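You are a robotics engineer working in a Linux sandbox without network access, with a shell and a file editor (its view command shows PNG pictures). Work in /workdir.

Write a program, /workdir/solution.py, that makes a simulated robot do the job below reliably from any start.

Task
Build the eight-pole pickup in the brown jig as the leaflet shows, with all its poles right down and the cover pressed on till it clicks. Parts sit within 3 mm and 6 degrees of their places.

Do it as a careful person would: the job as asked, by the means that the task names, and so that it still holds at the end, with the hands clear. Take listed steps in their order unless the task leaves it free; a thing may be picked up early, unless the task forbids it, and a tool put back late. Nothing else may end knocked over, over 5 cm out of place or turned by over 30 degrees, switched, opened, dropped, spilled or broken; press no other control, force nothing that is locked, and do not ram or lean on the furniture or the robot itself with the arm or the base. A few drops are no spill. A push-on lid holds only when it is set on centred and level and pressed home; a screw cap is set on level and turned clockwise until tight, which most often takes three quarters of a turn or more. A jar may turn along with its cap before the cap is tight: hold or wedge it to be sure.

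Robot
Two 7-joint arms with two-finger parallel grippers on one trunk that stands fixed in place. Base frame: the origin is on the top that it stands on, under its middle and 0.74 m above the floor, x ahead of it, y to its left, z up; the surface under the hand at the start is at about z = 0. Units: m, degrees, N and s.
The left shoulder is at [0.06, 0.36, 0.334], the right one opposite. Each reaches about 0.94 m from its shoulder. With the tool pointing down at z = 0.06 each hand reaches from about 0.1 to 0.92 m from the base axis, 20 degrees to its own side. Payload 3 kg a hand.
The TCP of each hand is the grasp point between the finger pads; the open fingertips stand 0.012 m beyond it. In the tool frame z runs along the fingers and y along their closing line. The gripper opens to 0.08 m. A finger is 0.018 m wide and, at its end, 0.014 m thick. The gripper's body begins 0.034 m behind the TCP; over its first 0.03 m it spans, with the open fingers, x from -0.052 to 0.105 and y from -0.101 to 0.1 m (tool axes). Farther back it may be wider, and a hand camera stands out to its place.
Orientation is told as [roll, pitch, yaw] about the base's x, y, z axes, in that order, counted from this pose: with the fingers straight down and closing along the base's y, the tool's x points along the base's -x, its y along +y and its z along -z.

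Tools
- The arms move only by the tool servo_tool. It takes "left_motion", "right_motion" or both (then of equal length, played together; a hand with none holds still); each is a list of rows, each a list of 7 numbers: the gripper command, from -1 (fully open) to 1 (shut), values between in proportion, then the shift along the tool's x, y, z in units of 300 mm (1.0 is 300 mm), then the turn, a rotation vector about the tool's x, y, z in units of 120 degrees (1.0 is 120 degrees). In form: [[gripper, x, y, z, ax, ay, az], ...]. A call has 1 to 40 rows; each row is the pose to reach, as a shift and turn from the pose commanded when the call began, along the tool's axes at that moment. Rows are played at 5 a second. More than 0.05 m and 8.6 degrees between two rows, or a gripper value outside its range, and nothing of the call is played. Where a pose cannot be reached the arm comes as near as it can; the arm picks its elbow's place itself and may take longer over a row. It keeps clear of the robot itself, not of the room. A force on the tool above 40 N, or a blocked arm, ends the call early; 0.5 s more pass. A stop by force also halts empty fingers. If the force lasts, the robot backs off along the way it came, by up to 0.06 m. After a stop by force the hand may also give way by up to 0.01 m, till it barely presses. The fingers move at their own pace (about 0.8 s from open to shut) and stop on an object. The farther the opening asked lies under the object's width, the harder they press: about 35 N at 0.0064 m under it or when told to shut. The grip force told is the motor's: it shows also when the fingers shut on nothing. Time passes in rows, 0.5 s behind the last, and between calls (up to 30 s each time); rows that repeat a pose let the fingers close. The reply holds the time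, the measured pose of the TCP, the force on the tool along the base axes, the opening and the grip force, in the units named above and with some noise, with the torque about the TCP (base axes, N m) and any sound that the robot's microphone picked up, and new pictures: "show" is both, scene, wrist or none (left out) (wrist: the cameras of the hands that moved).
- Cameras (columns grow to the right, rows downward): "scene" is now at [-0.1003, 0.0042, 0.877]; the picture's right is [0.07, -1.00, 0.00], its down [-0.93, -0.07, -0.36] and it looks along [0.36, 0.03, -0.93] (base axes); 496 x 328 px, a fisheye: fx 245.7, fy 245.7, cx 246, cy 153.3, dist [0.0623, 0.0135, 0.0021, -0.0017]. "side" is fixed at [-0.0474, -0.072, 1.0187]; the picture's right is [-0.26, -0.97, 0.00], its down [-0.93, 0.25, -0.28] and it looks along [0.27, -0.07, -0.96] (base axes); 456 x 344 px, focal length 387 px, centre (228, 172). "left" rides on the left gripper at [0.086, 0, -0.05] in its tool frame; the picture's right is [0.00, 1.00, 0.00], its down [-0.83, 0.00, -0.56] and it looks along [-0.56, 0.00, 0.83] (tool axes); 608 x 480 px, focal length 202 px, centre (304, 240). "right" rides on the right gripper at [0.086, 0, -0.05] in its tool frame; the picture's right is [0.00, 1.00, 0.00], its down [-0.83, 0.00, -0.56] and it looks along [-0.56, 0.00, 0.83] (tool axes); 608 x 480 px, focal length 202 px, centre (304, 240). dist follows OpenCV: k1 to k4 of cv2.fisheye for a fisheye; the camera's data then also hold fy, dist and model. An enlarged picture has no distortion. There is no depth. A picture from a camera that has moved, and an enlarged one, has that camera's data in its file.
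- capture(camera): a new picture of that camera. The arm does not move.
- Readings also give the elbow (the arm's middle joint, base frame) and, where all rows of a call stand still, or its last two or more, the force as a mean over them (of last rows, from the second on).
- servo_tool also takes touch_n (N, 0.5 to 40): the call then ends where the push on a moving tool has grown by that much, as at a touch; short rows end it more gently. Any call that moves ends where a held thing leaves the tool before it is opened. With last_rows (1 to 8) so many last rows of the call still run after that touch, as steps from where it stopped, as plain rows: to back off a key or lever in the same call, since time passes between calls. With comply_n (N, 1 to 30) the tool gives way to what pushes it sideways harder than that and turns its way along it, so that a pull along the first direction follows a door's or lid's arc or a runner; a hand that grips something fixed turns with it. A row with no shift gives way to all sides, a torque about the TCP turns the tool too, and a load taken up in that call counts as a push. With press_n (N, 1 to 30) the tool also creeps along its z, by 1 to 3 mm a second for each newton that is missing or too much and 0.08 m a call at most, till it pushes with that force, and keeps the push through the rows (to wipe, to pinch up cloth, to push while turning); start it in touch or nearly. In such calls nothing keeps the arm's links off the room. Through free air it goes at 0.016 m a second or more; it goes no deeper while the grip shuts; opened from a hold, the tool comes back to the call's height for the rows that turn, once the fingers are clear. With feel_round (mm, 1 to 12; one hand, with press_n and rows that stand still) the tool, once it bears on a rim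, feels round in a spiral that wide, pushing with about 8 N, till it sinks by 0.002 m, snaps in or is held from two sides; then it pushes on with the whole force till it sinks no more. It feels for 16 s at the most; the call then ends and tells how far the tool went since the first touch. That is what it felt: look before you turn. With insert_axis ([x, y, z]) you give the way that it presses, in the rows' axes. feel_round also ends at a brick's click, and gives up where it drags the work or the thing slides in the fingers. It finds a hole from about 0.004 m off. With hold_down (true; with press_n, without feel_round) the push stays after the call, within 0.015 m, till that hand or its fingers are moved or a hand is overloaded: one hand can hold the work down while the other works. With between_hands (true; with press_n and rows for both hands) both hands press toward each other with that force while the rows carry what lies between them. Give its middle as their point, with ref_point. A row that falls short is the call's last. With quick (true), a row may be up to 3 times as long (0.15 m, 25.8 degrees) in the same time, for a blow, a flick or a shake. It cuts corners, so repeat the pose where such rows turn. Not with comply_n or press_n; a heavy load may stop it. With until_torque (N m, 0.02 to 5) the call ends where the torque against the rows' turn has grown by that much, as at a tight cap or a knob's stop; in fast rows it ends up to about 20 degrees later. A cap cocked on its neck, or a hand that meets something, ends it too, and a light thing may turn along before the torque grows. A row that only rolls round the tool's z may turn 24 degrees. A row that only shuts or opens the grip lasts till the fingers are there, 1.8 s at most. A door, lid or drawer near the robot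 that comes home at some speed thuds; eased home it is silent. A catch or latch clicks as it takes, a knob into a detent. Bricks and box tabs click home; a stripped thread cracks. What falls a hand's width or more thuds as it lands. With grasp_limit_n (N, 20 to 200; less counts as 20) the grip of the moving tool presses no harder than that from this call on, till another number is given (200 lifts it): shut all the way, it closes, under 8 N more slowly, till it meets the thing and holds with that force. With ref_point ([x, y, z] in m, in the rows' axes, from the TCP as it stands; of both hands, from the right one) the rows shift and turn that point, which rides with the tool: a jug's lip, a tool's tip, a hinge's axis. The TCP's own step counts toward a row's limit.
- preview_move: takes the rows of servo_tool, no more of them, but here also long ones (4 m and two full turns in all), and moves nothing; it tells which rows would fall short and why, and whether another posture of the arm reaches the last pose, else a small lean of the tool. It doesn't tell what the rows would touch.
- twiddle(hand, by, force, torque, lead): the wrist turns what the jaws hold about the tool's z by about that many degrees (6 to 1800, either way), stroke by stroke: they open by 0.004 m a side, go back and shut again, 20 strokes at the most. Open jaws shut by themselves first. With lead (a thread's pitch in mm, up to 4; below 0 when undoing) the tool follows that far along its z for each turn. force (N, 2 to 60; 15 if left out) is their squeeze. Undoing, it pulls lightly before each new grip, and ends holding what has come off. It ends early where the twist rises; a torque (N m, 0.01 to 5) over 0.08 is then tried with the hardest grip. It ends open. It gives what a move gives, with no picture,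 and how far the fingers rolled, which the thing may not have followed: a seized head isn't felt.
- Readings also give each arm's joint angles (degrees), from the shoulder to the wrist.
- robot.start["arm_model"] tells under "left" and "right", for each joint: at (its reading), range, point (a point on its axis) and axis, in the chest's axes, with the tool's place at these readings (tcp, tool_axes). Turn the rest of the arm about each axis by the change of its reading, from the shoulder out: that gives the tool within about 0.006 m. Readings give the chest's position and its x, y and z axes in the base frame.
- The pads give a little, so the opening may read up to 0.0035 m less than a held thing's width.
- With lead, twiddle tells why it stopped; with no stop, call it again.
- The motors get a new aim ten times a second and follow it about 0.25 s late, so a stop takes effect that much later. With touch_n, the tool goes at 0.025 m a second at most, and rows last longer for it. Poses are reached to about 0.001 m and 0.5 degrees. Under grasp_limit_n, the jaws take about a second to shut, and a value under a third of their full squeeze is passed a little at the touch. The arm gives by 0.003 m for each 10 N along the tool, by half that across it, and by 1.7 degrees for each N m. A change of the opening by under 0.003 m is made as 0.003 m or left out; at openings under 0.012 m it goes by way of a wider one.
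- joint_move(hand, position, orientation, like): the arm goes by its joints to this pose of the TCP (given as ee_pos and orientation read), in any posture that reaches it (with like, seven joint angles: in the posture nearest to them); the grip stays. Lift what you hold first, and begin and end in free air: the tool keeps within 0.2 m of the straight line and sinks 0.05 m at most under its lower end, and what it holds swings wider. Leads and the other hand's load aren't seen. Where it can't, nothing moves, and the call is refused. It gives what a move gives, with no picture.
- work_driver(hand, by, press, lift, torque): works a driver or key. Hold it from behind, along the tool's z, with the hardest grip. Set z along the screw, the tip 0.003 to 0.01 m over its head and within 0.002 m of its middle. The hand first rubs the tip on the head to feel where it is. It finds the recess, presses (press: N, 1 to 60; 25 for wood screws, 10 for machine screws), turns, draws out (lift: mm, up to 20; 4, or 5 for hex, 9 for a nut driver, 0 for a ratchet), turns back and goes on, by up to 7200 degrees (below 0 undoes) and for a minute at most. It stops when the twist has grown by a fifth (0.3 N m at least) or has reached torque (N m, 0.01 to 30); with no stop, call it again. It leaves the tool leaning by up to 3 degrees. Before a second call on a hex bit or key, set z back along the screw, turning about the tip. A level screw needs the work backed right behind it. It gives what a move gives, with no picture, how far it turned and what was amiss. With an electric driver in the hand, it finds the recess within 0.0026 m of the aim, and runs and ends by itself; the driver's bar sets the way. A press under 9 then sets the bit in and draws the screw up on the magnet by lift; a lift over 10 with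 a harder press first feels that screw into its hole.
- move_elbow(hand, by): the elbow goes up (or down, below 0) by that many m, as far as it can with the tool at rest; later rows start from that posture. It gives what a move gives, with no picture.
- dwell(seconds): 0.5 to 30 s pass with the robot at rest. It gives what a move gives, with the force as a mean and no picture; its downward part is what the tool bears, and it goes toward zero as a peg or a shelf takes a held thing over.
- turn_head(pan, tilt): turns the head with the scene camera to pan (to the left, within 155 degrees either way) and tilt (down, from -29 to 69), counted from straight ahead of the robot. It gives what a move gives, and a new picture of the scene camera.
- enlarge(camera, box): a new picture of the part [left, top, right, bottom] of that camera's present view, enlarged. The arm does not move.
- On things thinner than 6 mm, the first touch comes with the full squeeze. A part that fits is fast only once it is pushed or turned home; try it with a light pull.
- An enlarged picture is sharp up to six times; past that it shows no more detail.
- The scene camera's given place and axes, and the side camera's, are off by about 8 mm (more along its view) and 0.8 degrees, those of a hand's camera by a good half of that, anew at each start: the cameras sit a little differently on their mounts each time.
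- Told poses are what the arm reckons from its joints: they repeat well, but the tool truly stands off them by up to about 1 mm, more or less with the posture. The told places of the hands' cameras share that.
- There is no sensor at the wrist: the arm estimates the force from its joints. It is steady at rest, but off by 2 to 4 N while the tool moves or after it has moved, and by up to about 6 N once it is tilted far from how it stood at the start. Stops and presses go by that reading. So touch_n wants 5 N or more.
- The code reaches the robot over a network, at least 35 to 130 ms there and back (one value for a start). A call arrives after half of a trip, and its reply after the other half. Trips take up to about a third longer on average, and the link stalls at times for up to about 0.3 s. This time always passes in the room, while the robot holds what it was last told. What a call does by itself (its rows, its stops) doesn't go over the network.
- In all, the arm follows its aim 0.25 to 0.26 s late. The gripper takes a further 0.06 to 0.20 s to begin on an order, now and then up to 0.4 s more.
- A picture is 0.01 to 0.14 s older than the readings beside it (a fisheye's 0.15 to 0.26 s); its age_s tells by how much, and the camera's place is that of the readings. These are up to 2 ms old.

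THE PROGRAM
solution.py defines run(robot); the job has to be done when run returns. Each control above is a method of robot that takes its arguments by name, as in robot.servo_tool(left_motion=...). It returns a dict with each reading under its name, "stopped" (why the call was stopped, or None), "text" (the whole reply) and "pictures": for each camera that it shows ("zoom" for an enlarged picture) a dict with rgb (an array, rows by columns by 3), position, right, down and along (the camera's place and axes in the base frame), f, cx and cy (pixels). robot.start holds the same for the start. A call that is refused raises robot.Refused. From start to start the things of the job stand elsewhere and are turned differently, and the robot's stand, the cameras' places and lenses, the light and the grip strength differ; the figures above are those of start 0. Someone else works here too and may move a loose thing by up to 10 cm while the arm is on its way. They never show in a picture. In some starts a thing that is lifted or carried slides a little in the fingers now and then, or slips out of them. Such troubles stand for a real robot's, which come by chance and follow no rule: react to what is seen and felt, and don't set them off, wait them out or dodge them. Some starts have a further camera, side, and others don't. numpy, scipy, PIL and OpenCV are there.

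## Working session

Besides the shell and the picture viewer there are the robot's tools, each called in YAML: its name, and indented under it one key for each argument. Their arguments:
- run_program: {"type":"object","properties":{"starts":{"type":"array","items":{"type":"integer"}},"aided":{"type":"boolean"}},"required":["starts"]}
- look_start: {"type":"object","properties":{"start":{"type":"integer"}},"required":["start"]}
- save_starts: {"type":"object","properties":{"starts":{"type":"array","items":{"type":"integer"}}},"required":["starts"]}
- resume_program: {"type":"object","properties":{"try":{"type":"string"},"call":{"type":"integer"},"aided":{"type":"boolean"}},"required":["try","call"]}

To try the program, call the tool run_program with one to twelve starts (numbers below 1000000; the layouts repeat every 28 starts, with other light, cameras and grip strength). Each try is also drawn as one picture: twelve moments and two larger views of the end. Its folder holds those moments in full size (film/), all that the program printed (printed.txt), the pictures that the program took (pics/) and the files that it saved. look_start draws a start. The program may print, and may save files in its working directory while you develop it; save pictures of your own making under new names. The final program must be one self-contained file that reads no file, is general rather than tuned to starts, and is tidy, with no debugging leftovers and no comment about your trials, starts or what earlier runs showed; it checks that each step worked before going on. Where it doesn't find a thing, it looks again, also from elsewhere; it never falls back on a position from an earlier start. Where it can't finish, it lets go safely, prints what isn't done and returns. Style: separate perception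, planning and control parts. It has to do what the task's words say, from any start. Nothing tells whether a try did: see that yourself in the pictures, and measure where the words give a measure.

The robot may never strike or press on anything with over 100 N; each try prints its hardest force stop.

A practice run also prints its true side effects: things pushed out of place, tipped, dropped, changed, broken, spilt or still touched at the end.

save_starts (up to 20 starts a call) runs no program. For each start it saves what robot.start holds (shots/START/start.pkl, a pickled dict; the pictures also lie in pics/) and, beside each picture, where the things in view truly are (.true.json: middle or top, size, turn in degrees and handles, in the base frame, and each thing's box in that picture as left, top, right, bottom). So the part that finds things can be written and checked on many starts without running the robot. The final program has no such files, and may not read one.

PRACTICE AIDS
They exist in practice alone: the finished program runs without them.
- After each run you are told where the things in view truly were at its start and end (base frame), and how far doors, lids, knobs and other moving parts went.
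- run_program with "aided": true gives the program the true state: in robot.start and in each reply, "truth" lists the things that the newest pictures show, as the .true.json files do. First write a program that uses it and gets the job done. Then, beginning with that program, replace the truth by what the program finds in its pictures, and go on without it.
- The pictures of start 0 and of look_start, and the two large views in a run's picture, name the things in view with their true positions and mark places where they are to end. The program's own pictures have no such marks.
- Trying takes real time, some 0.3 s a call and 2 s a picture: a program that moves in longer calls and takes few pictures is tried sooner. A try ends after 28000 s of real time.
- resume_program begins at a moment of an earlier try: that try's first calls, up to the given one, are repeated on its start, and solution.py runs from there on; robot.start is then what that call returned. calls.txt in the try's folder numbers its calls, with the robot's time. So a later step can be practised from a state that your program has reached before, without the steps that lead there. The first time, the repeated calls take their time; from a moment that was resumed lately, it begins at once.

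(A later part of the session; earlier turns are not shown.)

```bash
cd /workdir; cat src/45_inspection.py; sed -n 150,250p runs/039_start0/trace.txt | cut -c1-220
```

```text
# ----------------------------------------------------------------------------- close looks

def bounds_of(thing, margin=6.0):
    (x, y), z = thing.shape.size[:2] / 2 + margin, thing.shape.size[2]
    return transform(thing.pose, Solid.box((-x, x), (-y, y), (-margin / 2, z + margin / 2)).corners)


def along_sight(pose, point, view, height):
    """The pose moved along the line of sight to one of its points, till that point has the given height.

    One picture tells a direction much better than a distance, and heights on the bench are known.
    """
    point = transform(pose, point)
    ray = point - view.eye
    return shifted(pose, ray * (height - point[2]) / ray[2])


def share_seen(thing, view, screens):
    return len(Outline(view, thing.shape, thing.pose, screens).points) / len(thing.shape.points)


def sighting(thing, view, screens, shift=4.0, turn=3.0, focus=None):
    """The fit of a resting thing near its last place; it is most exact at the focus."""
    turn, depth = (0.0, 0.2) if thing.shape is POLE else (4 * turn, 0.3) if thing.shape is FALLEN_POLE else (turn, 1.0)
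    span, leeway = on_table(thing.pose, shift, turn, 0), on_table(thing.pose, shift, turn, depth)
    if tilt_of(thing.pose) > 2.5 and thing.place[2] > 6:
        leeway[3:5] = leeway[3:5].clip(4.0)
    fit = locate(thing.shape, thing.pose, [view], span, leeway, screens)
    focus = thing.place if focus is None else focus
    fit.pose = along_sight(fit.pose, transform(inverse(thing.pose), focus), view, focus[2])
    return fit


class Grip:
    """A part in the fingers, with its pose in the tool frame."""

    def __init__(self, thing, tool):
        self.thing, self.pose, self.bias = thing, inverse(tool) @ thing.pose, 0.0

    def fit(self, guess, view, screens, span, swing):
        return locate(self.thing.shape, guess, [view], span, (1.5, 0.4, 1.5, 0.2, swing, 0.2), screens)

    def measure(self, tool, view, screens):
        """Finds the pose exactly while the part still rests on the bench, and how much too high it looks."""
        fit, height = self.fit(self.thing.pose, view, screens, (2.5, 0.6, 2.5, 0, 0, 0), 0.3), self.thing.pose[2, 3]
        self.pose = inverse(tool) @ along_sight(fit.pose, (0, 0, 0), view, height)
        self.bias = np.clip(fit.pose[2, 3] - height, -0.7, 0.7)

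    def follow_slide(self, tool, view, screens):
        """Takes account of how the part has turned or sunk in the fingers; False if it does not show."""
        before = tool @ self.pose
        fit = self.fit(before, view, screens, (6, 0, 6, 0, 9, 0), 4.0)
        slide = motion_of(inverse(before) @ along_sight(fit.pose, (0, 0, 0), view, before[2, 3]))
        if fit.support > 0.45 and (abs(slide[0]) > 0.45 or abs(slide[4]) > 1.5):
            rise = (fit.pose @ inverse(self.pose))[2, 3] - tool[2, 3]
            self.pose = inverse(tool) @ along_sight(fit.pose, (0, 0, 0), view, fit.pose[2, 3] - max(rise, self.bias))
        self.thing.pose = tool @ self.pose
        return fit.support > 0.22

    @property
    def load(self):
        return [self.thing.shape.hull.placed(self.pose)]


def seated_fit(thing, view, screens):
    """The fit of a part that has been let go at its seat, however it has come to rest."""
    if thing.shape is POLE:
        return locate(POLE_HEAD, thing.pose, [view], (2.5, 2.5, 0, 0, 0, 0), (2.5, 2.5, 0, 0, 0, 0), screens)
    swings = np.degrees(3 / thing.shape.size[1::-1].clip(30))
    span = (3, 2, 0, swings[0], 1.6 * swings[1], 2)
    return locate(thing.shape, thing.pose, [view], span, (3, 3, 2, 5, 5, 3), screens)


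def seated_pose(thing, view, screens):
    """Where a part lies at its seat, and whether it is right down there."""
    fit, (length, width, height) = seated_fit(thing, view, screens), thing.shape.size
    least_support, most_astray = (0.45, 1.3) if thing.shape is POLE else (0.3, 2.4)
    if fit.support <= least_support:
        return thing.pose, False
    pose = along_sight(fit.pose, (0, 0, height), view, thing.pose[2, 3] + height)
    astray = np.linalg.norm(transform(pose, (0, 0, height)) - transform(thing.pose, (0, 0, height)))
    uneven = np.abs(pose[2, :2] * (length, width)).max()
    askew = abs(yaw_of(inverse(thing.pose) @ pose))
    return flattened(pose, thing.pose[2, 3]), astray < most_astray and uneven < 2 and askew < 4
[212]   sighting jig sup 0.66 n 375 moved [ 0.01 -0.1  -0.25  0.    0.01 -0.01] f 440
[213]   sighting baseplate sup 0.79 n 164 moved [-0.31  0.08  0.25 -0.   -0.    0.03] f 569
[213]   seated_fit coil sup 0.63 n 292 moved [ 0.67  0.05 -0.06  0.03 -0.02  0.23] f 569
[213] SITS coil True rel [ 0.6   0.05 -0.  ]
[213] MOVE coil ('left', 'coil', 'drag', 22.5, '[ 180. -340.   27. -173.  -34.    0.]', 0.0, '[ 252. -382.   27. -173.  -34.    0.]')
[217]    l follow t=257 [ 179.4 -340.    64.  -173.5  -34.2    0. ] err [-0.11  0.23 -0.14] F [-0.7  3.6 -1.2] w 0.0    
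[217]    arrived q [ 40.  66.  47.  80. -11.  55. -99.] planned [  61.   59.   17.   77.   22.   55. -117.] clear [-5.]
[218]   sighting coil sup 0.59 n 328 moved [ 0.09 -0.85 -0.4  -0.   -0.01  0.12] f 745
[219]    l follow t=261 [ 180.2 -340.5   27.  -173.4  -34.2    0. ] err [-0.9  -0.78  3.02] F [-1.8  3.5  0.7] w 0.0 {'touch_n': 6.0} NO stopped in row 12 (left hand): the force on the tool changed by as much as was aske
[220]    l follow t=262 [ 181.  -339.8   27.1 -173.4  -34.1    0. ] err [-0.1  -0.08  3.12] F [-1.5  3.5  0. ] w 0.0 {'touch_n': 6.0} NO stopped in row 2 (left hand): the force on the tool changed by as much as was asked
[221]    l follow t=268 [ 252.9 -383.3   27.  -173.4  -34.2    0.1] err [ 0.64 -1.07 -0.1 ] F [-2.8  7.4  7.1] w 0.0 {'press_n': 8.0}   
[222]    l follow t=270 [ 252.5 -382.2   58.8 -173.4  -34.1    0.1] err [-0.39  1.05 -5.77] F [ 0.   0.2 -2.1] w 0.0    
[223]   sighting coil sup 0.71 n 299 moved [-14.91  -6.69  -0.49  -0.    -0.     0.43] f 454
[223] MOVE coil ('left', 'coil', 'seat', 3.0, '[ 239. -364.   20.  -53.   10.    0.]', np.float64(33.5), '[ 338. -206.   49.  -90.   10.   -0.]')
[224]    SHORT 1 [ 239. -364.   20.  -53.   10.    0.] row 3, 4 (row 3: the arm would meet the robot's body; short by 0.011 m and 29.0 degrees; another posture of the arm reaches the last pose)
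[225]    SHORT 1 [ 239. -364.   72.  -53.   10.    0.] row 3, 4 (row 3: the arm would meet the robot's body; short by 0.006 m and 29.0 degrees; another posture of the arm reaches the last pose)
[226]    SHORT 10 [ 239. -364.   72.  -53.   10.    0.] row 1, 2, 6, 7, 8 (row 1: the arm is stretched; short by 0.03 m and 0.0 degrees; another posture of the arm reaches the last pose)
[227]    SHORT 12 [ 239. -364.   72.  -53.   10.    0.] row 10, 11, 12 (row 10: the arm would meet the robot's body; short by 0.091 m and 0.0 degrees; another posture of the arm reaches the last pose)
[228]    l jump t=272 [ 269. -365.  139. -169.  -26.   -4.] True q [ 48.  64.  39.  58. -10.  73. -97.] dq 0 w 0.0 
[229]    l jump t=274 [ 368. -110.  366. -129.    5.   -6.] True q [ 38.   6.  21. 105.  -5.  77. -69.] dq 2 w 0.0 
[230]    l jump t=277 [300. 216. 400. -72.  -0.  -0.] True q [ 31. -52.   0. 152.   0.  80. -41.] dq 0 w 0.0 
[231]    l jump t=279 [ 396. -105.  370.  -64.    5.   -0.] True q [ 49.   6.   6. 105.  -1.  74.  -8.] dq 3 w 0.0 
[231]    l jump t=279 [ 396. -105.  370.  -64.    5.   -0.] False q [ 49.   6.   6. 105.  -1.  74.  -8.] dq 58 w 0.0 
[232]    l jump t=280 [ 396. -104.  461.  -64.    5.   -0.] True q [48.  5.  7. 92. -1. 87. -9.] dq 6 w 0.0 
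[232]    l jump t=280 [ 396. -104.  461.  -64.    5.   -0.] False q [48.  5.  7. 92. -1. 87. -9.] dq 59 w 0.0 
[233]    l jump t=283 [ 436. -161.  551.  -64.    5.   -0.] True q [ 53.  32.   2.  39.  -2. 114.  -9.] dq 0 w 0.0 
[233]    l jump t=283 [ 436. -161.  551.  -64.    5.   -0.] False q [ 53.  32.   2.  39.  -2. 114.  -9.] dq 45 w 0.0 
[235]    l follow t=287 [ 238.5 -364.1   55.4  -53.    10.     0. ] err [-0.15  0.21 -0.49] F [-3.7  0.5 -1. ] w 33.9    
[235]    arrived q [68. 64. 12. 57. -8. 69. 25.] planned [72. 68.  7. 54. -3. 67. 23.] clear [4.]
[236]   sighting coil sup 0.77 n 286 moved [-0.77 -0.86  0.17 -0.    0.   -0.03] f 640
[237]    l follow t=289 [ 237.  -363.9   29.1  -53.     9.9   -0.1] err [-0.56  0.4   0.2 ] F [-0.9  0.   1.1] w 33.9    
[238]    l follow t=290 [ 237.1 -364.    20.5  -53.    10.    -0.1] err [-0.46  0.3   0.12] F [ 0.3 -0.1  0.8] w 33.9 {'touch_n': 8.0}   
[239]    l follow t=292 [ 237.1 -364.1   20.7  -53.    10.    -0.1] err [-0.41  0.17  0.31] F [ 0.3 -0.2  1.3] w 21.1    
[240]   fit coil sup 0.64 n 217 moved [ 0.18 -0.2   0.32  0.03  0.15 -0.09] f 518
[241]    l follow t=294 [ 237.2 -364.1   63.9  -53.    10.    -0.1] err [-0.32  0.16  0.07] F [-2. -1. -1.] w 20.8    
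[243]    l follow t=296 [ 337.9 -205.9   64.1  -90.1    9.8    0.2] err [-0.16 -0.22  0.28] F [-2.8 -0.1 -0.4] w 20.8    
[243]    arrived q [ 47.  42.  20. 100. -23.  51. -11.] planned [ 64.  42.   0. 100.  -6.  48. -21.] clear [104.]
[244]   sighting jig sup 0.64 n 362 moved [-0.24 -0.05  0.11  0.   -0.    0.01] f 432
[245]   sighting baseplate sup 0.72 n 94 moved [-0.23 -0.15  0.41  0.    0.   -0.43] f 479
[245]   fit coil sup 0.64 n 214 moved [-0.29  0.03  0.34  0.05  0.11 -0.03] f 479
[246]    l follow t=298 [ 337.9 -206.2   55.1  -90.     9.8    0.2] err [-0.21 -0.55 -0.12] F [-2.3  2.5  1.1] w 20.8    
[247]    l follow t=299 [ 337.7 -205.2   55.2  -90.5    9.8    0.2] err [-0.41  0.45 -0.02] F [-3.   0.7 -2.1] w 20.8    
[248]    l follow t=300 [ 337.7 -205.4   55.5  -90.5    9.8    0.2] err [-0.41  0.25  0.28] F [-3.9  0.2 -1. ] w 20.8    
[249]    l follow t=302 [ 337.6 -205.5   55.5  -90.5    9.8    0.2] err [-0.51  0.15  0.28] F [-2.1 -2.1 -1.1] w 20.8    
[250]    l follow t=303 [ 338.  -205.9   55.4  -90.5    9.8    0.2] err [-0.11 -0.25  0.18] F [-1.6 -0.8 -0.3] w 20.8    
[251]    l follow t=304 [ 338.1 -205.5   47.5  -90.5    9.8    0.1] err [-0.01  0.15  3.28] F [ 0.2 -0.3 -0.1] w 20.8 {'touch_n': 6.0} NO stopped in row 4 (left hand): the force on the tool changed by as much as was aske
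[252]    l follow t=305 [ 338.  -205.8   47.5  -90.5    9.8    0.1] err [-0.11 -0.15  3.28] F [-0.5 -0.9 -0.6] w 20.8 {'touch_n': 6.0} NO stopped in row 2 (left hand): the force on the tool changed by as much as was aske
[252] ENTER coil True lift 5.5 off [-0.11 -0.15  4.78]
[253]    l follow t=307 [ 338.1 -205.8   47.6  -90.5    9.8    0.1] err [0.1 0.  0.1] F [-0.5 -1.1 -0.9] w 29.8    
[254]    l follow t=308 [ 338.  -205.9   61.2  -90.5    9.8    0.1] err [ 0.02 -0.1   0.47] F [-0.9 -1.3 -2.4] w 29.8    
[255]   sighting jig sup 0.65 n 372 moved [ 0.23  0.06  0.32 -0.    0.    0.01] f 424
[256]   seated_fit coil sup 0.69 n 321 moved [ 0.06  1.67  0.31  6.39 -0.1  -0.15] f 540
[256] SITS coil False rel [0.22 1.67 0.  ]
[258]    l follow t=313 [ 338.6 -196.3   64.1  179.4   -0.    -0.1] err [ 0.7  -0.2  -0.41] F [-1.3 -2.3 -0.5] w 37.8    
[258]    arrived q [ 28.  44.  36. 108. -38.  41. -93.] planned [  63.   38.    0.  110.    0.   32. -117.] clear [136.]
[259]    l follow t=315 [ 338.6 -196.4   64.1  179.5   -0.    -0.1] err [ 0.35 -0.2  -0.2 ] F [-1.2 -2.2 -0.8] w 34.9    
[260]    l follow t=317 [ 338.  -195.8   46.1  179.4   -0.    -0.1] err [0.1 0.3 2.1] F [-3.  -0.1  1.1] w 34.9 {'touch_n': 6.0} NO stopped in row 7 (left hand): the force on the tool changed by as much as was asked; the
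[261]    l follow t=321 [ 338.6 -196.4   46.   179.5    0.1   -0. ] err [ 0.6 -0.6 -0.1] F [-2.6  1.   5.8] w 34.9 {'press_n': 6.0}   
[262]    l follow t=322 [ 337.9 -195.8   55.4  179.5   -0.    -0.1] err [-0.7   0.6  -3.12] F [-0.9 -1.6 -2.2] w 34.9    
[263]    l follow t=324 [ 337.9 -195.8   55.4  179.5   -0.    -0.1] err [0. 0. 0.] F [-1.  -1.6 -2.3] w 37.8    
[264]   sighting jig sup 0.71 n 353 moved [-0.13 -0.11  0.01 -0.    0.    0.22] f 409
[265]   sighting baseplate sup 0.56 n 122 moved [ 2.39  0.49  0.5  -0.    0.    0.8 ] f 529
[265]   seated_fit coil sup 0.64 n 240 moved [-3.35 -0.54 -0.23 -1.01  0.33 -1.21] f 529
[265] SITS coil False rel [-3.34 -0.27  0.  ]
[267]    l follow t=326 [ 337.7 -198.3   64.8 -179.5    0.    -0.1] err [-0.22  0.11  0.29] F [-0.9  0.7 -1.6] w 37.8    
[267]    arrived q [ 29.  44.  36. 108. -38.  41. -92.] planned [  65.   38.   -1.  109.    2.   33. -117.] clear [137.]
[268]    l follow t=328 [ 337.6 -198.3   64.8 -179.5    0.    -0.1] err [-0.21  0.06  0.14] F [-0.7  0.5 -1.8] w 34.9    
[269]    l follow t=330 [ 338.7 -198.8   46.2 -179.5    0.    -0.1] err [ 0.78 -0.39  2.2 ] F [-0.9  0.9  0.9] w 34.9 {'touch_n': 6.0} NO stopped in row 7 (left hand): the force on the tool changed by as much as was aske
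[270]    l follow t=334 [ 339.3 -199.5   46.  -178.5    0.1   -0. ] err [ 0.59 -0.72 -0.2 ] F [-2.  -1.9  6.5] w 34.9 {'press_n': 6.0}   
[271]    l follow t=336 [ 337.9 -199.2   55.3 -178.5   -0.    -0.1] err [-1.4   0.3  -3.22] F [-1.3  0.9 -1.6] w 34.9    
[272]    l follow t=337 [ 337.9 -199.2   55.3 -178.5   -0.    -0.1] err [ 0. -0.  0.] F [-1.1  0.9 -1.6] w 37.8    
[273]   sighting jig sup 0.68 n 377 moved [-0.06 -0.14  0.03 -0.    0.   -0.02] f 408
[274]   sighting baseplate sup 0.70 n 103 moved [ 0.33 -0.35 -0.38 -0.   -0.   -0.46] f 528
[274]   seated_fit coil sup 0.63 n 212 moved [-5.06 -1.36 -0.5  -1.25 -0.11  0.17] f 528
[274] SITS coil False rel [-5.03 -0.78  0.  ]
[276]    l follow t=340 [ 338.7 -198.1   64.7 -179.5    0.    -0.1] err [0.6  0.79 0.18] F [-0.9 -0.6 -4.6] w 37.8    
[276]    arrived q [ 29.  44.  36. 108. -38.  41. -92.] planned [  64.   38.   -1.  109.    1.   33. -117.] clear [137.]
[277]    l follow t=342 [ 338.6 -198.2   64.6 -179.5    0.    -0.1] err [ 0.2   0.3  -0.01] F [-1.  -0.7 -4.3] w 34.9    
[278]    l follow t=344 [ 338.8 -198.9   49.6 -179.5    0.    -0.1] err [ 0.7 -0.   5.6] F [-2.4  0.8 -0.6] w 34.9 {'touch_n': 6.0} NO stopped in row 6 (left hand): the force on the tool changed by as much as was asked; 
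[279]    l follow t=345 [ 337.9 -199.5   46.2  180.    -0.    -0.1] err [-0.2 -0.6  2.2] F [-1.9  1.6  1.2] w 34.9 {'touch_n': 6.0} NO stopped in row 3 (left hand): the force on the tool changed by as much as was asked; 
[280]    l follow t=349 [ 339.6 -200.1   46.1 -180.     0.2   -0. ] err [ 1.7 -0.6 -0.1] F [ 1.4 -1.   4.6] w 34.6 {'press_n': 6.0}   
[281]    l follow t=350 [ 337.2 -199.5   55.7  180.    -0.    -0.1] err [-2.4   0.6  -2.84] F [-1.   2.  -1.9] w 34.9    
[282]    l follow t=352 [ 337.8 -199.5   55.2  180.    -0.    -0.1] err [ 0.6  0.  -0.5] F [-1.8  0.7 -1.1] w 37.8    
[283]   sighting jig sup 0.67 n 376 moved [ 0.41  0.31 -0.11  0.   -0.    0.03] f 408
[284]   sighting baseplate sup 0.69 n 103 moved [ 0.36 -0.17 -0.17 -0.   -0.   -0.06] f 528
[284]   seated_fit coil sup 0.43 n 277 moved [ 0.09  1.99  2.    1.3  -0.51  0.51] f 528
[284] SITS coil True rel [ 0.04 -0.3  -0.  ]
[284] MOVE pole ('left', 'pole', 'seat', 0.2, '[ 388. -190.   27. -150.   -0.    0.]', np.float64(20.5), '[ 314. -171.   55. -150.   -0.    0.]')
[286]    l follow t=357 [ 388.9 -189.6   54.3 -149.9    0.2   -0.1] err [ 0.64 -0.01 -0.21] F [-1.4 -0.2 -1.6] w 20.8    
[286]    arrived q [ 31.  44.  30. 104. -33.  40. -70.] planned [ 57.  42.   2. 105.  -3.  33. -89.] clear [98.]
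[287]   sighting pole sup 0.68 n 68 moved [-1.44 -0.24  0.11 -0.    0.    0.  ] f 1212
[288]   sighting jig sup 0.71 n 327 moved [-0.06  0.06  0.13 -0.   -0.   -0.08] f 521
[289]    l follow t=359 [ 389.6 -189.    39.2 -150.     0.2   -0.1] err [ 0.3  -0.29 -0.3 ] F [-0.5  1.2  2.1] w 20.8    
[290]    l follow t=361 [ 389.8 -188.7   26.9 -150.5   -0.     0.3] err [ 0.5   0.01 -0.1 ] F [-1.4  0.   1.8] w 20.8 {'touch_n': 8.0}   
[291]    l follow t=363 [ 389.9 -188.7   26.8 -150.5   -0.     0.3] err [ 0.47  0.01 -0.17] F [-1.2  0.1  1.7] w 8.3    
[292]   fit pole sup 0.80 n 39 moved [-0.91 -0.08  0.52 -0.11  0.21  0.  ] f 1212
[293]    l follow t=364 [ 389.5 -188.5   69.3 -150.5   -0.2   -0.2] err [ 0.1   0.16 -0.53] F [-1.  -1.5 -1.8] w 8.3    
[295]    l follow t=366 [ 314.3 -170.9   69.7 -150.    -0.3   -0.2] err [ 0.09  0.1  -0.13] F [-1.5 -2.1  0.3] w 8.3    
[295]    arrived q [ 31.  37.  32. 117. -32.  36. -64.] planned [ 64.  33.   0. 118.  -0.  29. -85.] clear [144.]
[296]   sighting jig sup 0.68 n 404 moved [-0.13 -0.29 -0.38 -0.   -0.   -0.07] f 459
[297]   sighting coil sup 0.62 n 212 moved [-4.34 -1.44 -0.05  0.   -0.   -0.23] f 839
```

```bash
cd /workdir; cat src/30_vision.py; grep -n "def move" -A22 src/40_survey.py
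```

```text
# =============================================================================
# Perception: pictures and edge fitting
# =============================================================================

LINEAR_LIGHT = np.float32((np.arange(256) / 128) ** 2.2)  # in linear light, blur does not shift an edge


class View:
    """A picture with the pose of the camera that took it."""

    def __init__(self, picture, pose, screens=(), opening=80.0):
        self.rgb = np.ascontiguousarray(picture["rgb"])
        self.focal = float(picture["f"])
        self.centre = np.array([picture["cx"], picture["cy"]], float) - 0.5
        self.pose, self.screens, self.opening = pose, list(screens), opening

    @property
    def eye(self):
        return self.pose[:3, 3]

    def project(self, points):
        local = (points - self.eye) @ self.pose[:3, :3]
        return self.centre + self.focal * local[..., :2] / np.maximum(local[..., 2:], 1e-3)

    def holds(self, pixels, border=4.0):
        rows, columns = self.rgb.shape[:2]
        return ((pixels >= border) & (pixels <= (columns - 1 - border, rows - 1 - border))).all(axis=-1)

    def sees(self, points, screens=()):
        """Which points lie in the picture and are hidden neither by the hand nor by the screens."""
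        seen = self.holds(self.project(points))
        if not seen.any():
            return seen
        for solid, margin in [*((solid, 0.8) for solid in self.screens), *((solid, -0.15) for solid in screens)]:
            if seen.any() and solid.may_hide(points, self.eye):
                seen[seen] = ~solid.hides(points[seen], self.eye, margin)
        return seen

    def window(self, pixels, margin):
        """The part of the picture round these pixels, and its corner."""
        size = np.array(self.rgb.shape[1::-1])
        low = np.clip(pixels.min(axis=0) - margin, 0, size - 8).astype(int)
        high = np.clip(pixels.max(axis=0) + margin, low + 8, size).astype(int)
        return self.rgb[low[1]:high[1], low[0]:high[0]], low


def edge_field(rgb, blur=0.0, faint=1.8):
    """Edge directions as doubled angles, of length near one on any clear edge."""
    smooth = cv2.GaussianBlur(rgb.astype(np.float32), (0, 0), 0.9)
    dx, dy = (cv2.Sobel(smooth, -1, *order, scale=1 / 8) for order in ((1, 0), (0, 1)))
    doubled = np.dstack([(dx * dx - dy * dy).mean(axis=2), (2 * dx * dy).mean(axis=2)])
    strength = np.hypot(doubled[..., 0], doubled[..., 1])
    ridge = strength / (cv2.dilate(strength, np.ones((5, 5))) + 1e-6)
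    field = doubled * (ridge / (strength + faint ** 2))[..., None]
    return cv2.GaussianBlur(field, (0, 0), blur) if blur else field


def sample(image, pixels, method=cv2.INTER_LINEAR):
    return cv2.remap(image, np.ascontiguousarray(pixels, np.float32), None, method, borderMode=cv2.BORDER_REPLICATE)


class Outline:
    """The edge points of a posed shape that one view shows, and how they move with the pose."""

    def __init__(self, view, shape, pose, screens=()):
        local, tangents = shape.edges_seen_from(transform(inverse(pose), view.eye))
        points = transform(pose, local)
        seen = view.sees(points, [*shape.solids_at(pose), *screens])
        self.view, self.index, self.points = view, np.flatnonzero(seen), points[seen]
        self.pixels = view.project(self.points)
        self.along = unit(view.project(self.points + 0.05 * tangents[seen] @ pose[:3, :3].T) - self.pixels)
        self.across = self.along[:, ::-1] * (-1, 1)
        axes = pose[:3, :3].T
        speeds = np.concatenate([np.broadcast_to(axes, (len(self.points), 3, 3)),
                                 np.radians(np.cross(axes, (self.points - pose[:3, 3])[:, None]))], axis=1)
        self.flow = (view.project(self.points[:, None] + 0.01 * speeds) - self.pixels[:, None]).swapaxes(1, 2) / 0.01

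    def scores(self, steps, blur):
        """Summed agreement with the picture's edges, for each small motion of the shape."""
        farthest = (np.abs(self.flow) @ np.abs(steps).max(axis=0)).max()
        rgb, corner = self.view.window(self.pixels, farthest + 3 * blur + 6)
        field, (nx, ny) = edge_field(rgb, blur), np.float32(self.across.T)
        flow = np.float32(np.dstack([self.flow, self.pixels - corner]))
        scores = []
        for batch in np.array_split(np.float32(np.c_[steps, np.ones(len(steps))]), 1 + len(steps) // 2000):
            values = sample(field, np.dstack([flow[:, 0] @ batch.T, flow[:, 1] @ batch.T]))
            scores.append((nx * nx - ny * ny) @ values[..., 0] + (2 * nx * ny) @ values[..., 1])
        return np.concatenate(scores)

    def offsets(self, reach, faint=1.2):
        """How far across each point the likeliest edge lies, in pixels, and how clear it is (0 to 1)."""
        steps = np.arange(-reach - 1.5, reach + 1.6, 0.5)
        rgb, corner = self.view.window(self.pixels, reach + 10)
        light = cv2.GaussianBlur(cv2.LUT(rgb, LINEAR_LIGHT), (0, 0), 0.8)
        line = self.pixels[:, None] - corner + steps[None, :, None] * self.across[:, None]
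        profile = sum(sample(light, line + side * self.along[:, None], cv2.INTER_CUBIC) for side in (-1.5, 0, 1.5)) / 3
        slope = np.sqrt(((profile[:, 2:] - profile[:, :-2]) ** 2).mean(axis=2))
        level = ndimage.uniform_filter1d(profile.mean(axis=2), 7, axis=1, mode="nearest")[:, 2:-2]
        before, here, after = slope[:, :-2], slope[:, 1:-1], slope[:, 2:]
        contrast = 58 * here / (level.clip(0) + 0.02) ** 0.545
        clarity = np.where((here >= before) & (here > after), contrast ** 2 / (contrast ** 2 + 9 * faint ** 2), 0.0)
        places = steps[2:-2] + 0.25 * (before - after) / np.minimum(before - 2 * here + after, -1e-9)
        merit = np.where(clarity > 0, clarity * np.exp(-0.5 * (places.clip(-99, 99) / (0.6 * reach)) ** 2), 0.0)
        best = (np.arange(len(merit)), merit.argmax(axis=1))
        return np.where(clarity[best] > 0, places[best], 0.0), clarity[best]


@dataclass
class Fit:
    pose: np.ndarray
    support: float = 0.0
    count: int = 0


def outlines_of(shape, pose, views, screens):
    outlines = [Outline(view, shape.as_in(view), pose, screens) for view in views]
    return [outline for outline in outlines if len(outline.pixels) >= 6]


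def search(shape, pose, views, span, screens=(), keep=3):
    """The best few poses on a grid round this one; span is its half size in the shape's own axes."""
    outlines = outlines_of(shape, pose, views, screens)
    if not outlines:
        return []
    speed = np.sqrt(np.mean(np.vstack([(outline.flow ** 2).sum(axis=1) for outline in outlines]), axis=0))
    travel, blur = np.asarray(span, float) * speed, 1.0
    while np.prod(2 * np.floor(travel / (1.5 * blur) + 0.5) + 1) > 12000:
        blur += 0.5
    axes = [np.linspace(-half, half, 2 * count + 1) if count else np.zeros(1)
            for half, count in zip(span, np.floor(travel / (1.5 * blur) + 0.5).astype(int))]
    steps = np.stack(np.meshgrid(*axes, indexing="ij"), axis=-1)
    scores = sum(outline.scores(steps.reshape(-1, 6), blur) for outline in outlines).reshape(steps.shape[:-1])
    peaks = np.argwhere(scores == ndimage.maximum_filter(scores, 3, mode="nearest"))
    peaks = sorted(map(tuple, peaks), key=lambda peak: -scores[peak])[:keep]
    return [pose @ motion(*steps[peak]) for peak in peaks]


def refine(shape, pose, views, anchor, leeway, screens=()):
    """Draws the shape onto the edges near it; leeway says how far it may stray from the anchor."""
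    stiffness = np.diag(1 / np.maximum(leeway, 1e-3) ** 2)
    for reach, tolerance in ((4.0, 2.0), (3.0, 1.0), (2.0, 0.6), (2.0, 0.5)):
        outlines = outlines_of(shape, pose, views, screens)
        if not outlines:
            return Fit(pose)
        slopes = np.vstack([np.einsum("ni,nij->nj", outline.across, outline.flow) for outline in outlines])
        offsets, clarity = np.hstack([outline.offsets(reach) for outline in outlines])
        astray, step = motion_of(inverse(anchor) @ pose), np.zeros(6)
        for _ in range(4):
            weights = clarity / (1 + ((offsets - slopes @ step) / tolerance) ** 2)
            normal = (slopes.T * weights) @ slopes + stiffness
            step = np.linalg.solve(normal, slopes.T @ (weights * offsets) - stiffness @ astray)
        pose = pose @ motion(*step)
    support = np.mean(clarity * np.exp(-0.5 * ((offsets - slopes @ step) / 0.7) ** 2))
    return Fit(pose, float(support), len(offsets))


def locate(shape, guess, views, span, leeway=None, screens=()):
    """The pose near the guess that explains the pictures best."""
    leeway = np.asarray(span if leeway is None else leeway, float)
    starts = [guess, *search(shape, guess, views, span, screens)]
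    fits = [refine(shape, start, views, guess, leeway, screens) for start in starts]
    return max(fits, key=lambda fit: fit.support * np.sqrt(fit.count))
490:    def move(self, thing, pose):
491-        """Gives a thing a new pose; what is built on it goes along."""
492-        change, thing.pose = pose @ inverse(thing.pose), pose
493-        for other in self.built:
494-            if other.mate is thing:
495-                self.move(other, change @ other.pose)
496-
497-    def has_room_for(self, thing):
498-        """Whether a thing can be there, with what is known already."""
499-        def is_in_the_way(other):
500-            if other.shape is thing.shape or not thing.has_fallen:
501-                return True
502-            in_a_hole = thing.shape is POLE and tilt_of(thing.pose) < 10 and other.shape in (COIL, COVER, RACK)
503-            return not in_a_hole and any(solid.distance(core) < 1 for solid in other.solids)
504-
505-        hull, core = thing.hull, transform(thing.pose, (0, 0, 15)) if thing.shape is COVER else thing.place
506-        overlapped = (other for other in self.things if other.hull.separation(hull) < -3.5)
507-        return hull.low[2] > -3 and not any(map(is_in_the_way, overlapped))
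508-
509-    def take_up(self, found, least, most, group):
510-        """Adds the best supported of these to the group; at doubted places they count for less."""
511-        def merit(thing):
512-            doubts = sum(other.shape is thing.shape and np.linalg.norm(other.place - thing.place) < 8
```

```bash
cd /workdir; ls runs/039_start0; sed -n 250,420p runs/039_start0/trace.txt | grep -v "l follow\|arrived" | cut -c1-200 | head -120
```

```text
calls.txt
film
film.png
log.pkl
pics
printed.txt
solution.py
trace.txt
[297]   sighting coil sup 0.62 n 212 moved [-4.34 -1.44 -0.05  0.   -0.   -0.23] f 839
[297]   fit pole sup 0.73 n 51 moved [-0.14 -0.05  0.21 -0.11  0.08  0.  ] f 839
[299] ENTER pole True lift 4.0 off [-0.16  0.44  4.4 ]
[302]   sighting jig sup 0.66 n 399 moved [ 0.16 -0.01  0.02 -0.   -0.   -0.03] f 448
[303]   sighting coil sup 0.48 n 114 moved [-0.14  0.06  0.02  0.   -0.    0.07] f 1113
[303]   seated_fit pole sup 0.85 n 46 moved [ 0.21  0.02 -0.    0.    0.    0.  ] f 1113
[303] SITS pole True rel [ 0.12 -0.17 -0.  ]
[303] MOVE pole ('left', 'pole', 'seat', 0.2, '[ 235. -106.   27. -135.   -0.    0.]', np.float64(20.5), '[ 313. -185.   55. -135.   -0.    0.]')
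[306]   sighting pole sup 0.67 n 79 moved [-1.57  0.48  0.17  0.    0.    0.  ] f 1211
[310]   fit pole sup 0.66 n 51 moved [-0.47 -0.09  0.62 -0.15  0.08  0.  ] f 1212
[314]   sighting jig sup 0.62 n 428 moved [ 0.07 -0.14  0.35 -0.   -0.    0.04] f 418
[315]   sighting coil sup 0.73 n 216 moved [-0.16 -0.45 -0.43 -0.    0.    0.26] f 801
[315]   fit pole sup 0.79 n 51 moved [-0.54  0.01  0.51 -0.04  0.09  0.  ] f 801
[318] ENTER pole True lift 10.0 off [-0.16 -0.31 10.7 ]
[321]   sighting jig sup 0.65 n 402 moved [ 0.12  0.26 -0.35 -0.   -0.   -0.06] f 413
[322]   sighting coil sup 0.55 n 152 moved [ 0.51  0.25  0.05  0.    0.   -0.11] f 1140
[322]   seated_fit pole sup 0.89 n 46 moved [-0.02 -0.31 -0.    0.   -0.    0.  ] f 1140
[322] SITS pole True rel [-0.24 -0.2   0.  ]
[322] MOVE pole ('left', 'pole', 'seat', 0.3, '[ 345. -314.   27. -120.   -0.    0.]', np.float64(20.5), '[ 313. -204.   55. -120.    0.    0.]')
[325]   sighting pole sup 0.80 n 79 moved [-1.45  0.62  0.18 -0.    0.    0.  ] f 1212
[329]   fit pole sup 0.76 n 51 moved [-0.1  -0.06  0.54 -0.04  0.05  0.  ] f 1212
[333]   sighting jig sup 0.66 n 441 moved [-0.31  0.05 -0.11 -0.01 -0.    0.05] f 360
[334]   sighting coil sup 0.71 n 137 moved [-0.21  0.17 -0.02  0.   -0.   -0.04] f 811
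[334]   fit pole sup 0.81 n 49 moved [-0.62  0.1   0.49 -0.04  0.17  0.  ] f 811
[337] ENTER pole True lift 3.5 off [ 0.21 -0.19  3.2 ]
[340]   sighting jig sup 0.69 n 453 moved [-0.21 -0.05 -0.19 -0.   -0.    0.05] f 334
[341]   sighting coil sup 0.52 n 113 moved [ 0.18 -0.12  0.05  0.   -0.   -0.13] f 1100
[341]   seated_fit pole sup 0.87 n 46 moved [-0.02  0.41  0.   -0.   -0.    0.  ] f 1100
[341] SITS pole True rel [ 0.18  0.36 -0.  ]
[341] MOVE pole ('left', 'pole', 'seat', 0.2, '[ 166. -178.   27. -105.   -0.    0.]', np.float64(20.5), '[ 314. -224.   55.  -90.    0.    0.]')
[344]   sighting pole sup 0.78 n 79 moved [-1.15  1.07  0.25 -0.    0.    0.  ] f 1212
[348]   fit pole sup 0.69 n 51 moved [-0.65  0.1   0.52  0.2   0.13  0.  ] f 1212
[352]   sighting jig sup 0.64 n 430 moved [-0.09  0.42 -0.16  0.   -0.   -0.02] f 380
[353]   sighting coil sup 0.75 n 95 moved [-0.02  0.42 -0.25 -0.    0.    0.35] f 856
[353]   fit pole sup 0.80 n 51 moved [-0.09  0.03  0.1   0.1   0.41  0.  ] f 856
[357] ENTER pole True lift 4.0 off [ 0.52 -0.68  4.3 ]
[360]   sighting jig sup 0.66 n 404 moved [-0.04 -0.05 -0.22  0.    0.   -0.06] f 353
[361]   sighting coil sup 0.54 n 97 moved [ 0.68 -0.23  0.18 -0.   -0.    0.18] f 1211
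[361]   seated_fit pole sup 0.93 n 46 moved [ 0.49  0.55  0.   -0.   -0.    0.  ] f 1211
[361] SITS pole True rel [ 0.49  0.55 -0.  ]
[361] MOVE pole ('left', 'pole', 'seat', 0.4, '[ 280. -369.   27.  -90.   -0.    0.]', np.float64(20.5), '[ 337. -170.   55.  -75.    0.    0.]')
[366]   sighting pole sup 0.78 n 79 moved [-0.83  1.14  0.26 -0.    0.    0.  ] f 1212
[370]   fit pole sup 0.73 n 51 moved [-0.84  0.09  0.94  0.19  0.09  0.  ] f 1212
[374]   sighting jig sup 0.69 n 380 moved [-0.41 -0.   -0.15  0.    0.    0.07] f 499
[375]   sighting coil sup 0.16 n 115 moved [-1.01 -0.37 -0.19  0.    0.   -0.17] f 833
[375]   fit pole sup 0.73 n 51 moved [-0.64  0.04  0.57  0.07  0.47  0.  ] f 833
[379] ENTER pole True lift 9.5 off [2.17 4.06 2.79]
[382]   sighting jig sup 0.65 n 413 moved [-0.24 -0.12 -0.36  0.   -0.    0.02] f 483
[383]   sighting coil sup 0.25 n 108 moved [-1.12  0.63 -0.28  0.    0.    0.63] f 1181
[383]   seated_fit pole sup 0.31 n 46 moved [-3.94  0.99 -0.   -0.   -0.    0.  ] f 1181
[383] SITS pole False rel [0. 0. 0.]
[391]   sighting jig sup 0.55 n 403 moved [-0.09  0.36  0.75 -0.    0.    0.04] f 375
[392]   sighting coil sup 0.20 n 111 moved [-1.83 -0.57  0.17  0.   -0.    0.45] f 1212
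[392]   seated_fit pole sup 0.16 n 46 moved [-1.58 -0.02 -0.   -0.   -0.   -0.  ] f 1212
[392] SITS pole False rel [0. 0. 0.]
[400]   sighting jig sup 0.54 n 402 moved [ 0.01  0.85  0.61 -0.   -0.   -0.01] f 373
[401]   sighting coil sup 0.22 n 110 moved [-2.19 -0.26  0.19  0.    0.    0.2 ] f 1212
[401]   seated_fit pole sup 0.18 n 46 moved [-2.01  0.33  0.    0.   -0.   -0.  ] f 1212
[401] SITS pole False rel [0. 0. 0.]
[409]   sighting jig sup 0.56 n 402 moved [-0.09  0.53  0.8  -0.   -0.   -0.06] f 372
[410]   sighting coil sup 0.22 n 111 moved [-2.14 -0.38  0.35  0.   -0.   -0.13] f 1211
[410]   seated_fit pole sup 0.19 n 46 moved [-2.64  0.83  0.   -0.   -0.    0.  ] f 1211
[410] SITS pole False rel [0. 0. 0.]
[410] !! Setback: the pole does not sit right.
[413]    l jump t=514 [454. 444. 425.  -0.  -1.   0.] True q [-11. -29.  -1. 134.  -0.  74. -12.] dq 1 w 24.0 
[414]    r jump t=516 [ 350. -500.  330.   -0.   15.   -0.] True q [-23. -32.   0. 148.  -6.  78. -21.] dq 1 w 80.0 
[415]    r jump t=517 [ 350. -590.  330.    0.   26.    0.] True q [-39. -17.   6. 135. -12.  84. -29.] dq 0 w 80.0 
[426]    r jump t=520 [ 270. -410.  330.   -0.   18.    0.] True q [ -9. -51.  -1. 160.  -4.  90.  -9.] dq 0 w 80.0 
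[440]    r jump t=523 [ 226. -782.  439.  -45.    0.    0.] True q [  9. -45. -57. 121. -36.  89.   8.] dq 2 w 80.0 
[441]    l jump t=526 [ 280. -100.  330.    0.   -0.    0.] True q [ 45.  -7.  19. 126.   2.  60.  63.] dq 4 w 24.0 
[442]    l jump t=528 [ 339. -250.  330.    0.   26.    0.] True q [60. 32. -1. 74. 22. 89. 56.] dq 1 w 24.0 
[456]    l jump t=531 [220. -70. 330.   0.  12.  -0.] True q [ 77. -12. -11. 132.  10.  65.  62.] dq 5 w 24.0 
[466] SURVEY True (325.99,-194.87,0.00) yaw 90.06 tilt [-0.01 -0.  ] [('cover', 340.0, -66.0, 8.0, 0.63), ('pole', 342.0, -415.0, 12.0, 0.61), ('pole', 455.0, -104.0, 12.0, 0.59), ('pole', 436.0, -35.
[466] MOVE pole ('left', 'pole', 'seat', 0.3, '[436. -35.  27. -15.  -0.   0.]', np.float64(20.5), '[ 338. -190.   55.  -30.   -0.    0.]')
[469]   sighting pole sup 0.63 n 79 moved [-0.25 -0.33  0.16 -0.    0.    0.  ] f 1212
[473]   fit pole sup 0.73 n 51 moved [-0.83 -0.02  0.58 -0.03  0.1  -0.  ] f 1212
[477]   sighting jig sup 0.44 n 441 moved [-0.34 -0.01 -0.35 -0.   -0.    0.28] f 450
[478]   sighting coil sup 0.23 n 246 moved [-2.5   0.    0.12 -0.   -0.   -0.57] f 810
[478]   fit pole sup 0.82 n 51 moved [-0.43  0.    0.39 -0.03  0.21  0.  ] f 810
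```

```bash
cd /workdir; cat src/20_parts.py
```

```text
# ----------------------------------------------------------------------------- the things of the job
# Each shape has its origin in the middle of its foot, x along its length and z up.

JIG_TOP = 14.0
HOLE_PLACES = (-28.5, -9.5, 9.5, 28.5)
ROW_PLACES = (-11.8, 11.8)


def jig_shape():
    shape = Shape("jig", (138, 79, 18))
    shape.add_block(rectangle(68.8, 39.5), 0, JIG_TOP, edges=())
    shape.add_loop(rectangle(68.8, 39.5), JIG_TOP - 0.3)
    for side in (-1, 1):
        shape.add_block(rectangle(2.83, 30.07, side * 48.85), JIG_TOP, 16.85, edges=("top", "foot"))
    for sx, sy in CORNERS:
        shape.add_block(rectangle(14.92, 2.76, sx * 31.1, sy * 27.31), JIG_TOP, 16.85, edges=("top", "foot"))
        shape.add_block(ring(3.2, sx * 61.1, sy * 30.0, 8), JIG_TOP, 18.0, edges=())
        shape.add_circle(5.17, sx * 61.1, sy * 30.0, 15.15)
    return shape


def baseplate_shape():
    shape = Shape("baseplate", (89.6, 46.6, 18))
    shape.add_block(rectangle(44.75, 23.35), 0, 2.2, edges=("top", "foot"))
    for side in (-1, 1):
        shape.add_block(rectangle(44.8, 2.52, 0, side * 20.75), 2.2, 8.0, edges=("top", "sides"))
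        shape.add_block(rectangle(1.35, 5.8, side * 35.3), 2.2, 6.9)
    for sx, sy in CORNERS:
        shape.add_rod(1.5, sx * 40.25, sy * 11.8, 2.2, 15.0)
        shape.add_block(rectangle(1.93, 1.08, sx * 19.0, sy * 7.8), 2.2, 6.05)
    return shape


def magnet_shape():
    shape = Shape("magnet", (65.6, 11.8, 6), spacing=1.5)
    shape.add_block(rectangle(32.75, 5.87), 0, 5.95, edges=("top", "foot", "sides"))
    return shape


def coil_shape():
    shape = Shape("coil", (89, 22.5, 12))
    flange = rectangle(44.5, 11.25, radius=9.0)
    shape.add_block(flange, 0, 1.05, edges=("top", "foot"))
    shape.add_block(flange, 10.95, 12.0, edges=("top", "foot"))
    shape.add_block(rectangle(37, 10.3, radius=9.0, pieces=3), 1.05, 10.95, edges=())
    for x in HOLE_PLACES:
        shape.add_circle(5.17, x, 0, 12.0)
    for side in (-1, 1):
        shape.add_circle(2.12, side * 40.27, 0, 12.0, count=10)
    shape.hull = Solid.prism(rectangle(44.5, 11.25, radius=9.0, pieces=2), 0, 12)
    return shape


@functools.lru_cache(maxsize=None)
def coil_face(filled):
    """The top of a built coil, with the heads of the poles in these holes."""
    shape = Shape("coil", COIL.size, spacing=3.0)
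    shape.add_loop(rectangle(44.5, 11.25, radius=9.0), 12.0)
    for x in HOLE_PLACES:
        if x in filled:
            shape.add_circle(3.98, x, 0, 18.2, count=14)
        else:
            shape.add_circle(5.17, x, 0, 12.0, count=40)
    for side in (-1, 1):
        shape.add_circle(2.12, side * 40.27, 0, 12.0, count=20)
    return shape


def pole_head():
    """What shows of a pole in its seat."""
    shape = Shape("pole", (9.5, 9.5, 24), spacing=0.8)
    shape.add_rod(4.75, 0, 0, 19.0, 22.8)
    shape.add_circle(3.98, 0, 0, 24.0, count=36)
    return shape


def pole_shape():
    shape = Shape("pole", (9.5, 9.5, 24), spacing=2.4)
    shape.add_rod(4.75, 0, 0, 1.2, 22.8)
    shape.add_circle(3.98, 0, 0, 24.0, count=40)
    shape.add_circle(4.75, 0, 0, 1.2, count=36)
    shape.hull = Solid.prism(ring(4.75, pieces=12), 0, 24)
    return shape


def fallen_pole_shape():
    """What shows of a pole that lies or leans."""
    shape = Shape("pole", (9.5, 9.5, 24), spacing=1.0)
    shape.add_rod(4.75, 0, 0, 1.2, 22.8)
    shape.hull = POLE.hull
    shape.solids = [Solid([(*point, z) for radius, z in ((3.98, 0), (4.75, 1.2), (4.75, 22.8), (3.98, 24))
                           for point in ring(radius)])]
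    for z in (0.0, 24.0):
        shape.add_circle(3.98, 0, 0, z, count=30)
    return shape


def pole_end():
    shape = Shape("pole", (9.5, 9.5, 24))
    shape.add_circle(3.98, 0, 0, 24.0, count=40)
    return shape


def cover_shape():
    shape = Shape("cover", (94.6, 51.4, 16))
    shape.add_block(rectangle(47.3, 25.65, radius=3.2, pieces=2), 0, 15.5, edges=("foot",))
    shape.add_loop(rectangle(46.75, 25.2, radius=2.6, pieces=2), 16.0)
    for x, y in itertools.product(HOLE_PLACES, ROW_PLACES):
        shape.add_circle(5.7, x, y, 16.0)
    return shape


def rack_shape():
    shape = Shape("rack", (130, 61.6, 10))
    shape.add_block(rectangle(64.9, 30.8), 0, 10.0, edges=("top", "foot"))
    for x, y in itertools.product((-48, -16, 16, 48), (-16, 16)):
        shape.add_circle(5.4, x, y, 10.0)
    return shape


def box_shape(length, width, height):
    shape = Shape("box", (length, width, height))
    shape.add_block(rectangle(length / 2, width / 2), 0, height, edges=("top", "foot", "sides"))
    return shape


def leaflet_shape():
    """A card that stands like a tent, with its printed face towards -x."""
    shape = Shape("leaflet", (193, 420, 265), spacing=12.0)
    shape.hull = Solid([(x, y, z) for y in (-210, 210) for x, z in ((-96.5, 0), (0, 265), (96.5, 0))])
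    shape.solids.append(shape.hull)
    shape.add_line((-96.5, -210, 0), (-96.5, 210, 0))
    for y in (-210, 210):
        shape.add_line((-96.5, y, 0), (0, y, 265))
    return shape


JIG, BASEPLATE, MAGNET = jig_shape(), baseplate_shape(), magnet_shape()
COIL, POLE, COVER = coil_shape(), pole_shape(), cover_shape()
POLE_HEAD, POLE_END, FALLEN_POLE = pole_head(), pole_end(), fallen_pole_shape()
RACK, LEAFLET = rack_shape(), leaflet_shape()
BOXES = (box_shape(90, 52, 36), box_shape(100, 50, 34))

PARTS = ((BASEPLATE, 1), (MAGNET, 1), (COIL, 2), (POLE, 8), (COVER, 1))
LYING_POLE = POLE.resting(ry=90)


# ----------------------------------------------------------------------------- the hand, in the tool frame

WIDE_OPEN = 80.0
FINGERTIP = 12.0
CAMERA_MOUNT = frame(np.array([[0, 1, 0], unit([-0.8265, 0, -0.563]), unit([-0.563, 0, 0.8265])]).T, (86, 0, -50))

# Edges of one finger that face the camera; y counts from the face of its pad.
FINGER_EDGES = (((8.84, 9.40, 9.61), (9.10, 9.33, -5.62)), ((8.69, 14.30, 9.47), (8.87, 14.35, -5.80)),
                ((8.13, 0.19, 10.17), (8.17, 9.20, 10.33)), ((10.51, 7.95, -5.97), (-8.69, 7.97, -5.95)),
                ((-8.84, 0.44, -5.28), (-8.71, 8.18, -5.56)), ((9.30, 15.85, -6.64), (10.36, 25.65, -23.13)),
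                ((-8.79, 7.87, -5.79), (-9.92, 15.38, -18.81)), ((10.47, 25.14, -23.26), (10.44, 25.21, -35.26)))

FINGER_SOLIDS = (
    Solid.box((-9, 9), (0, 14.4), (-6, FINGERTIP - 0.5)),
    Solid([(sx * x, y, z) for sx in (-1, 1) for x, y, z in
           ((9.5, 8, -6), (9.5, 15.9, -6), (10.5, 25.7, -23), (10.5, 25.7, -35), (10.5, 12, -35))]))

BODY_SOLIDS = (
    Solid([(sx * x, sy * y, z) for sx, sy in CORNERS for x, y, z in ((20, 102, -34), (31, 104, -90), (31, 104, -112))]),
    Solid([(x, sy * 20, z) for sy in (-1, 1) for x, z in ((70, -42), (106, -46), (112, -85), (20, -112), (20, -80))]),
    Solid.box((-55, -15), (-20, 20), (-82, -42)),
    Solid.prism(ring(46, pieces=8), -262, -112),
    Solid.prism(ring(88, pieces=8), -157, -118))

TRUNK, TRUNK_LEDGE = Solid.prism(ring(50), 0, 340), Solid.box((-100, 75), (-27, 27), (86, 109))
ROBOT_COLUMNS = [TRUNK, *(Solid.prism(ring(88, 60, y), 0, 340) for y in (-360, 360))]


@functools.lru_cache(maxsize=64)
def finger_solids(opening):
    return [solid.placed(motion(y=side * opening / 2, rz=90 - 90 * side))
            for side in (-1, 1) for solid in FINGER_SOLIDS]


def hand_solids(opening):
    return [*finger_solids(opening), *BODY_SOLIDS]


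class Fingers:
    """The edges of both fingers, at the opening that each view was taken with."""

    @staticmethod
    @functools.lru_cache(maxsize=8)
    def at(opening):
        shape = Shape("fingers", (18, opening + 50, 45), spacing=0.8)
        for side, edge in itertools.product((-1, 1), np.array(FINGER_EDGES)):
            start, end = (edge + (0, opening / 2, 0)) * (1, side, 1)
            shape.add_line(start + 0.08 * (end - start), end + 0.08 * (start - end))
        return shape

    def as_in(self, view):
        return self.at(view.opening)
```

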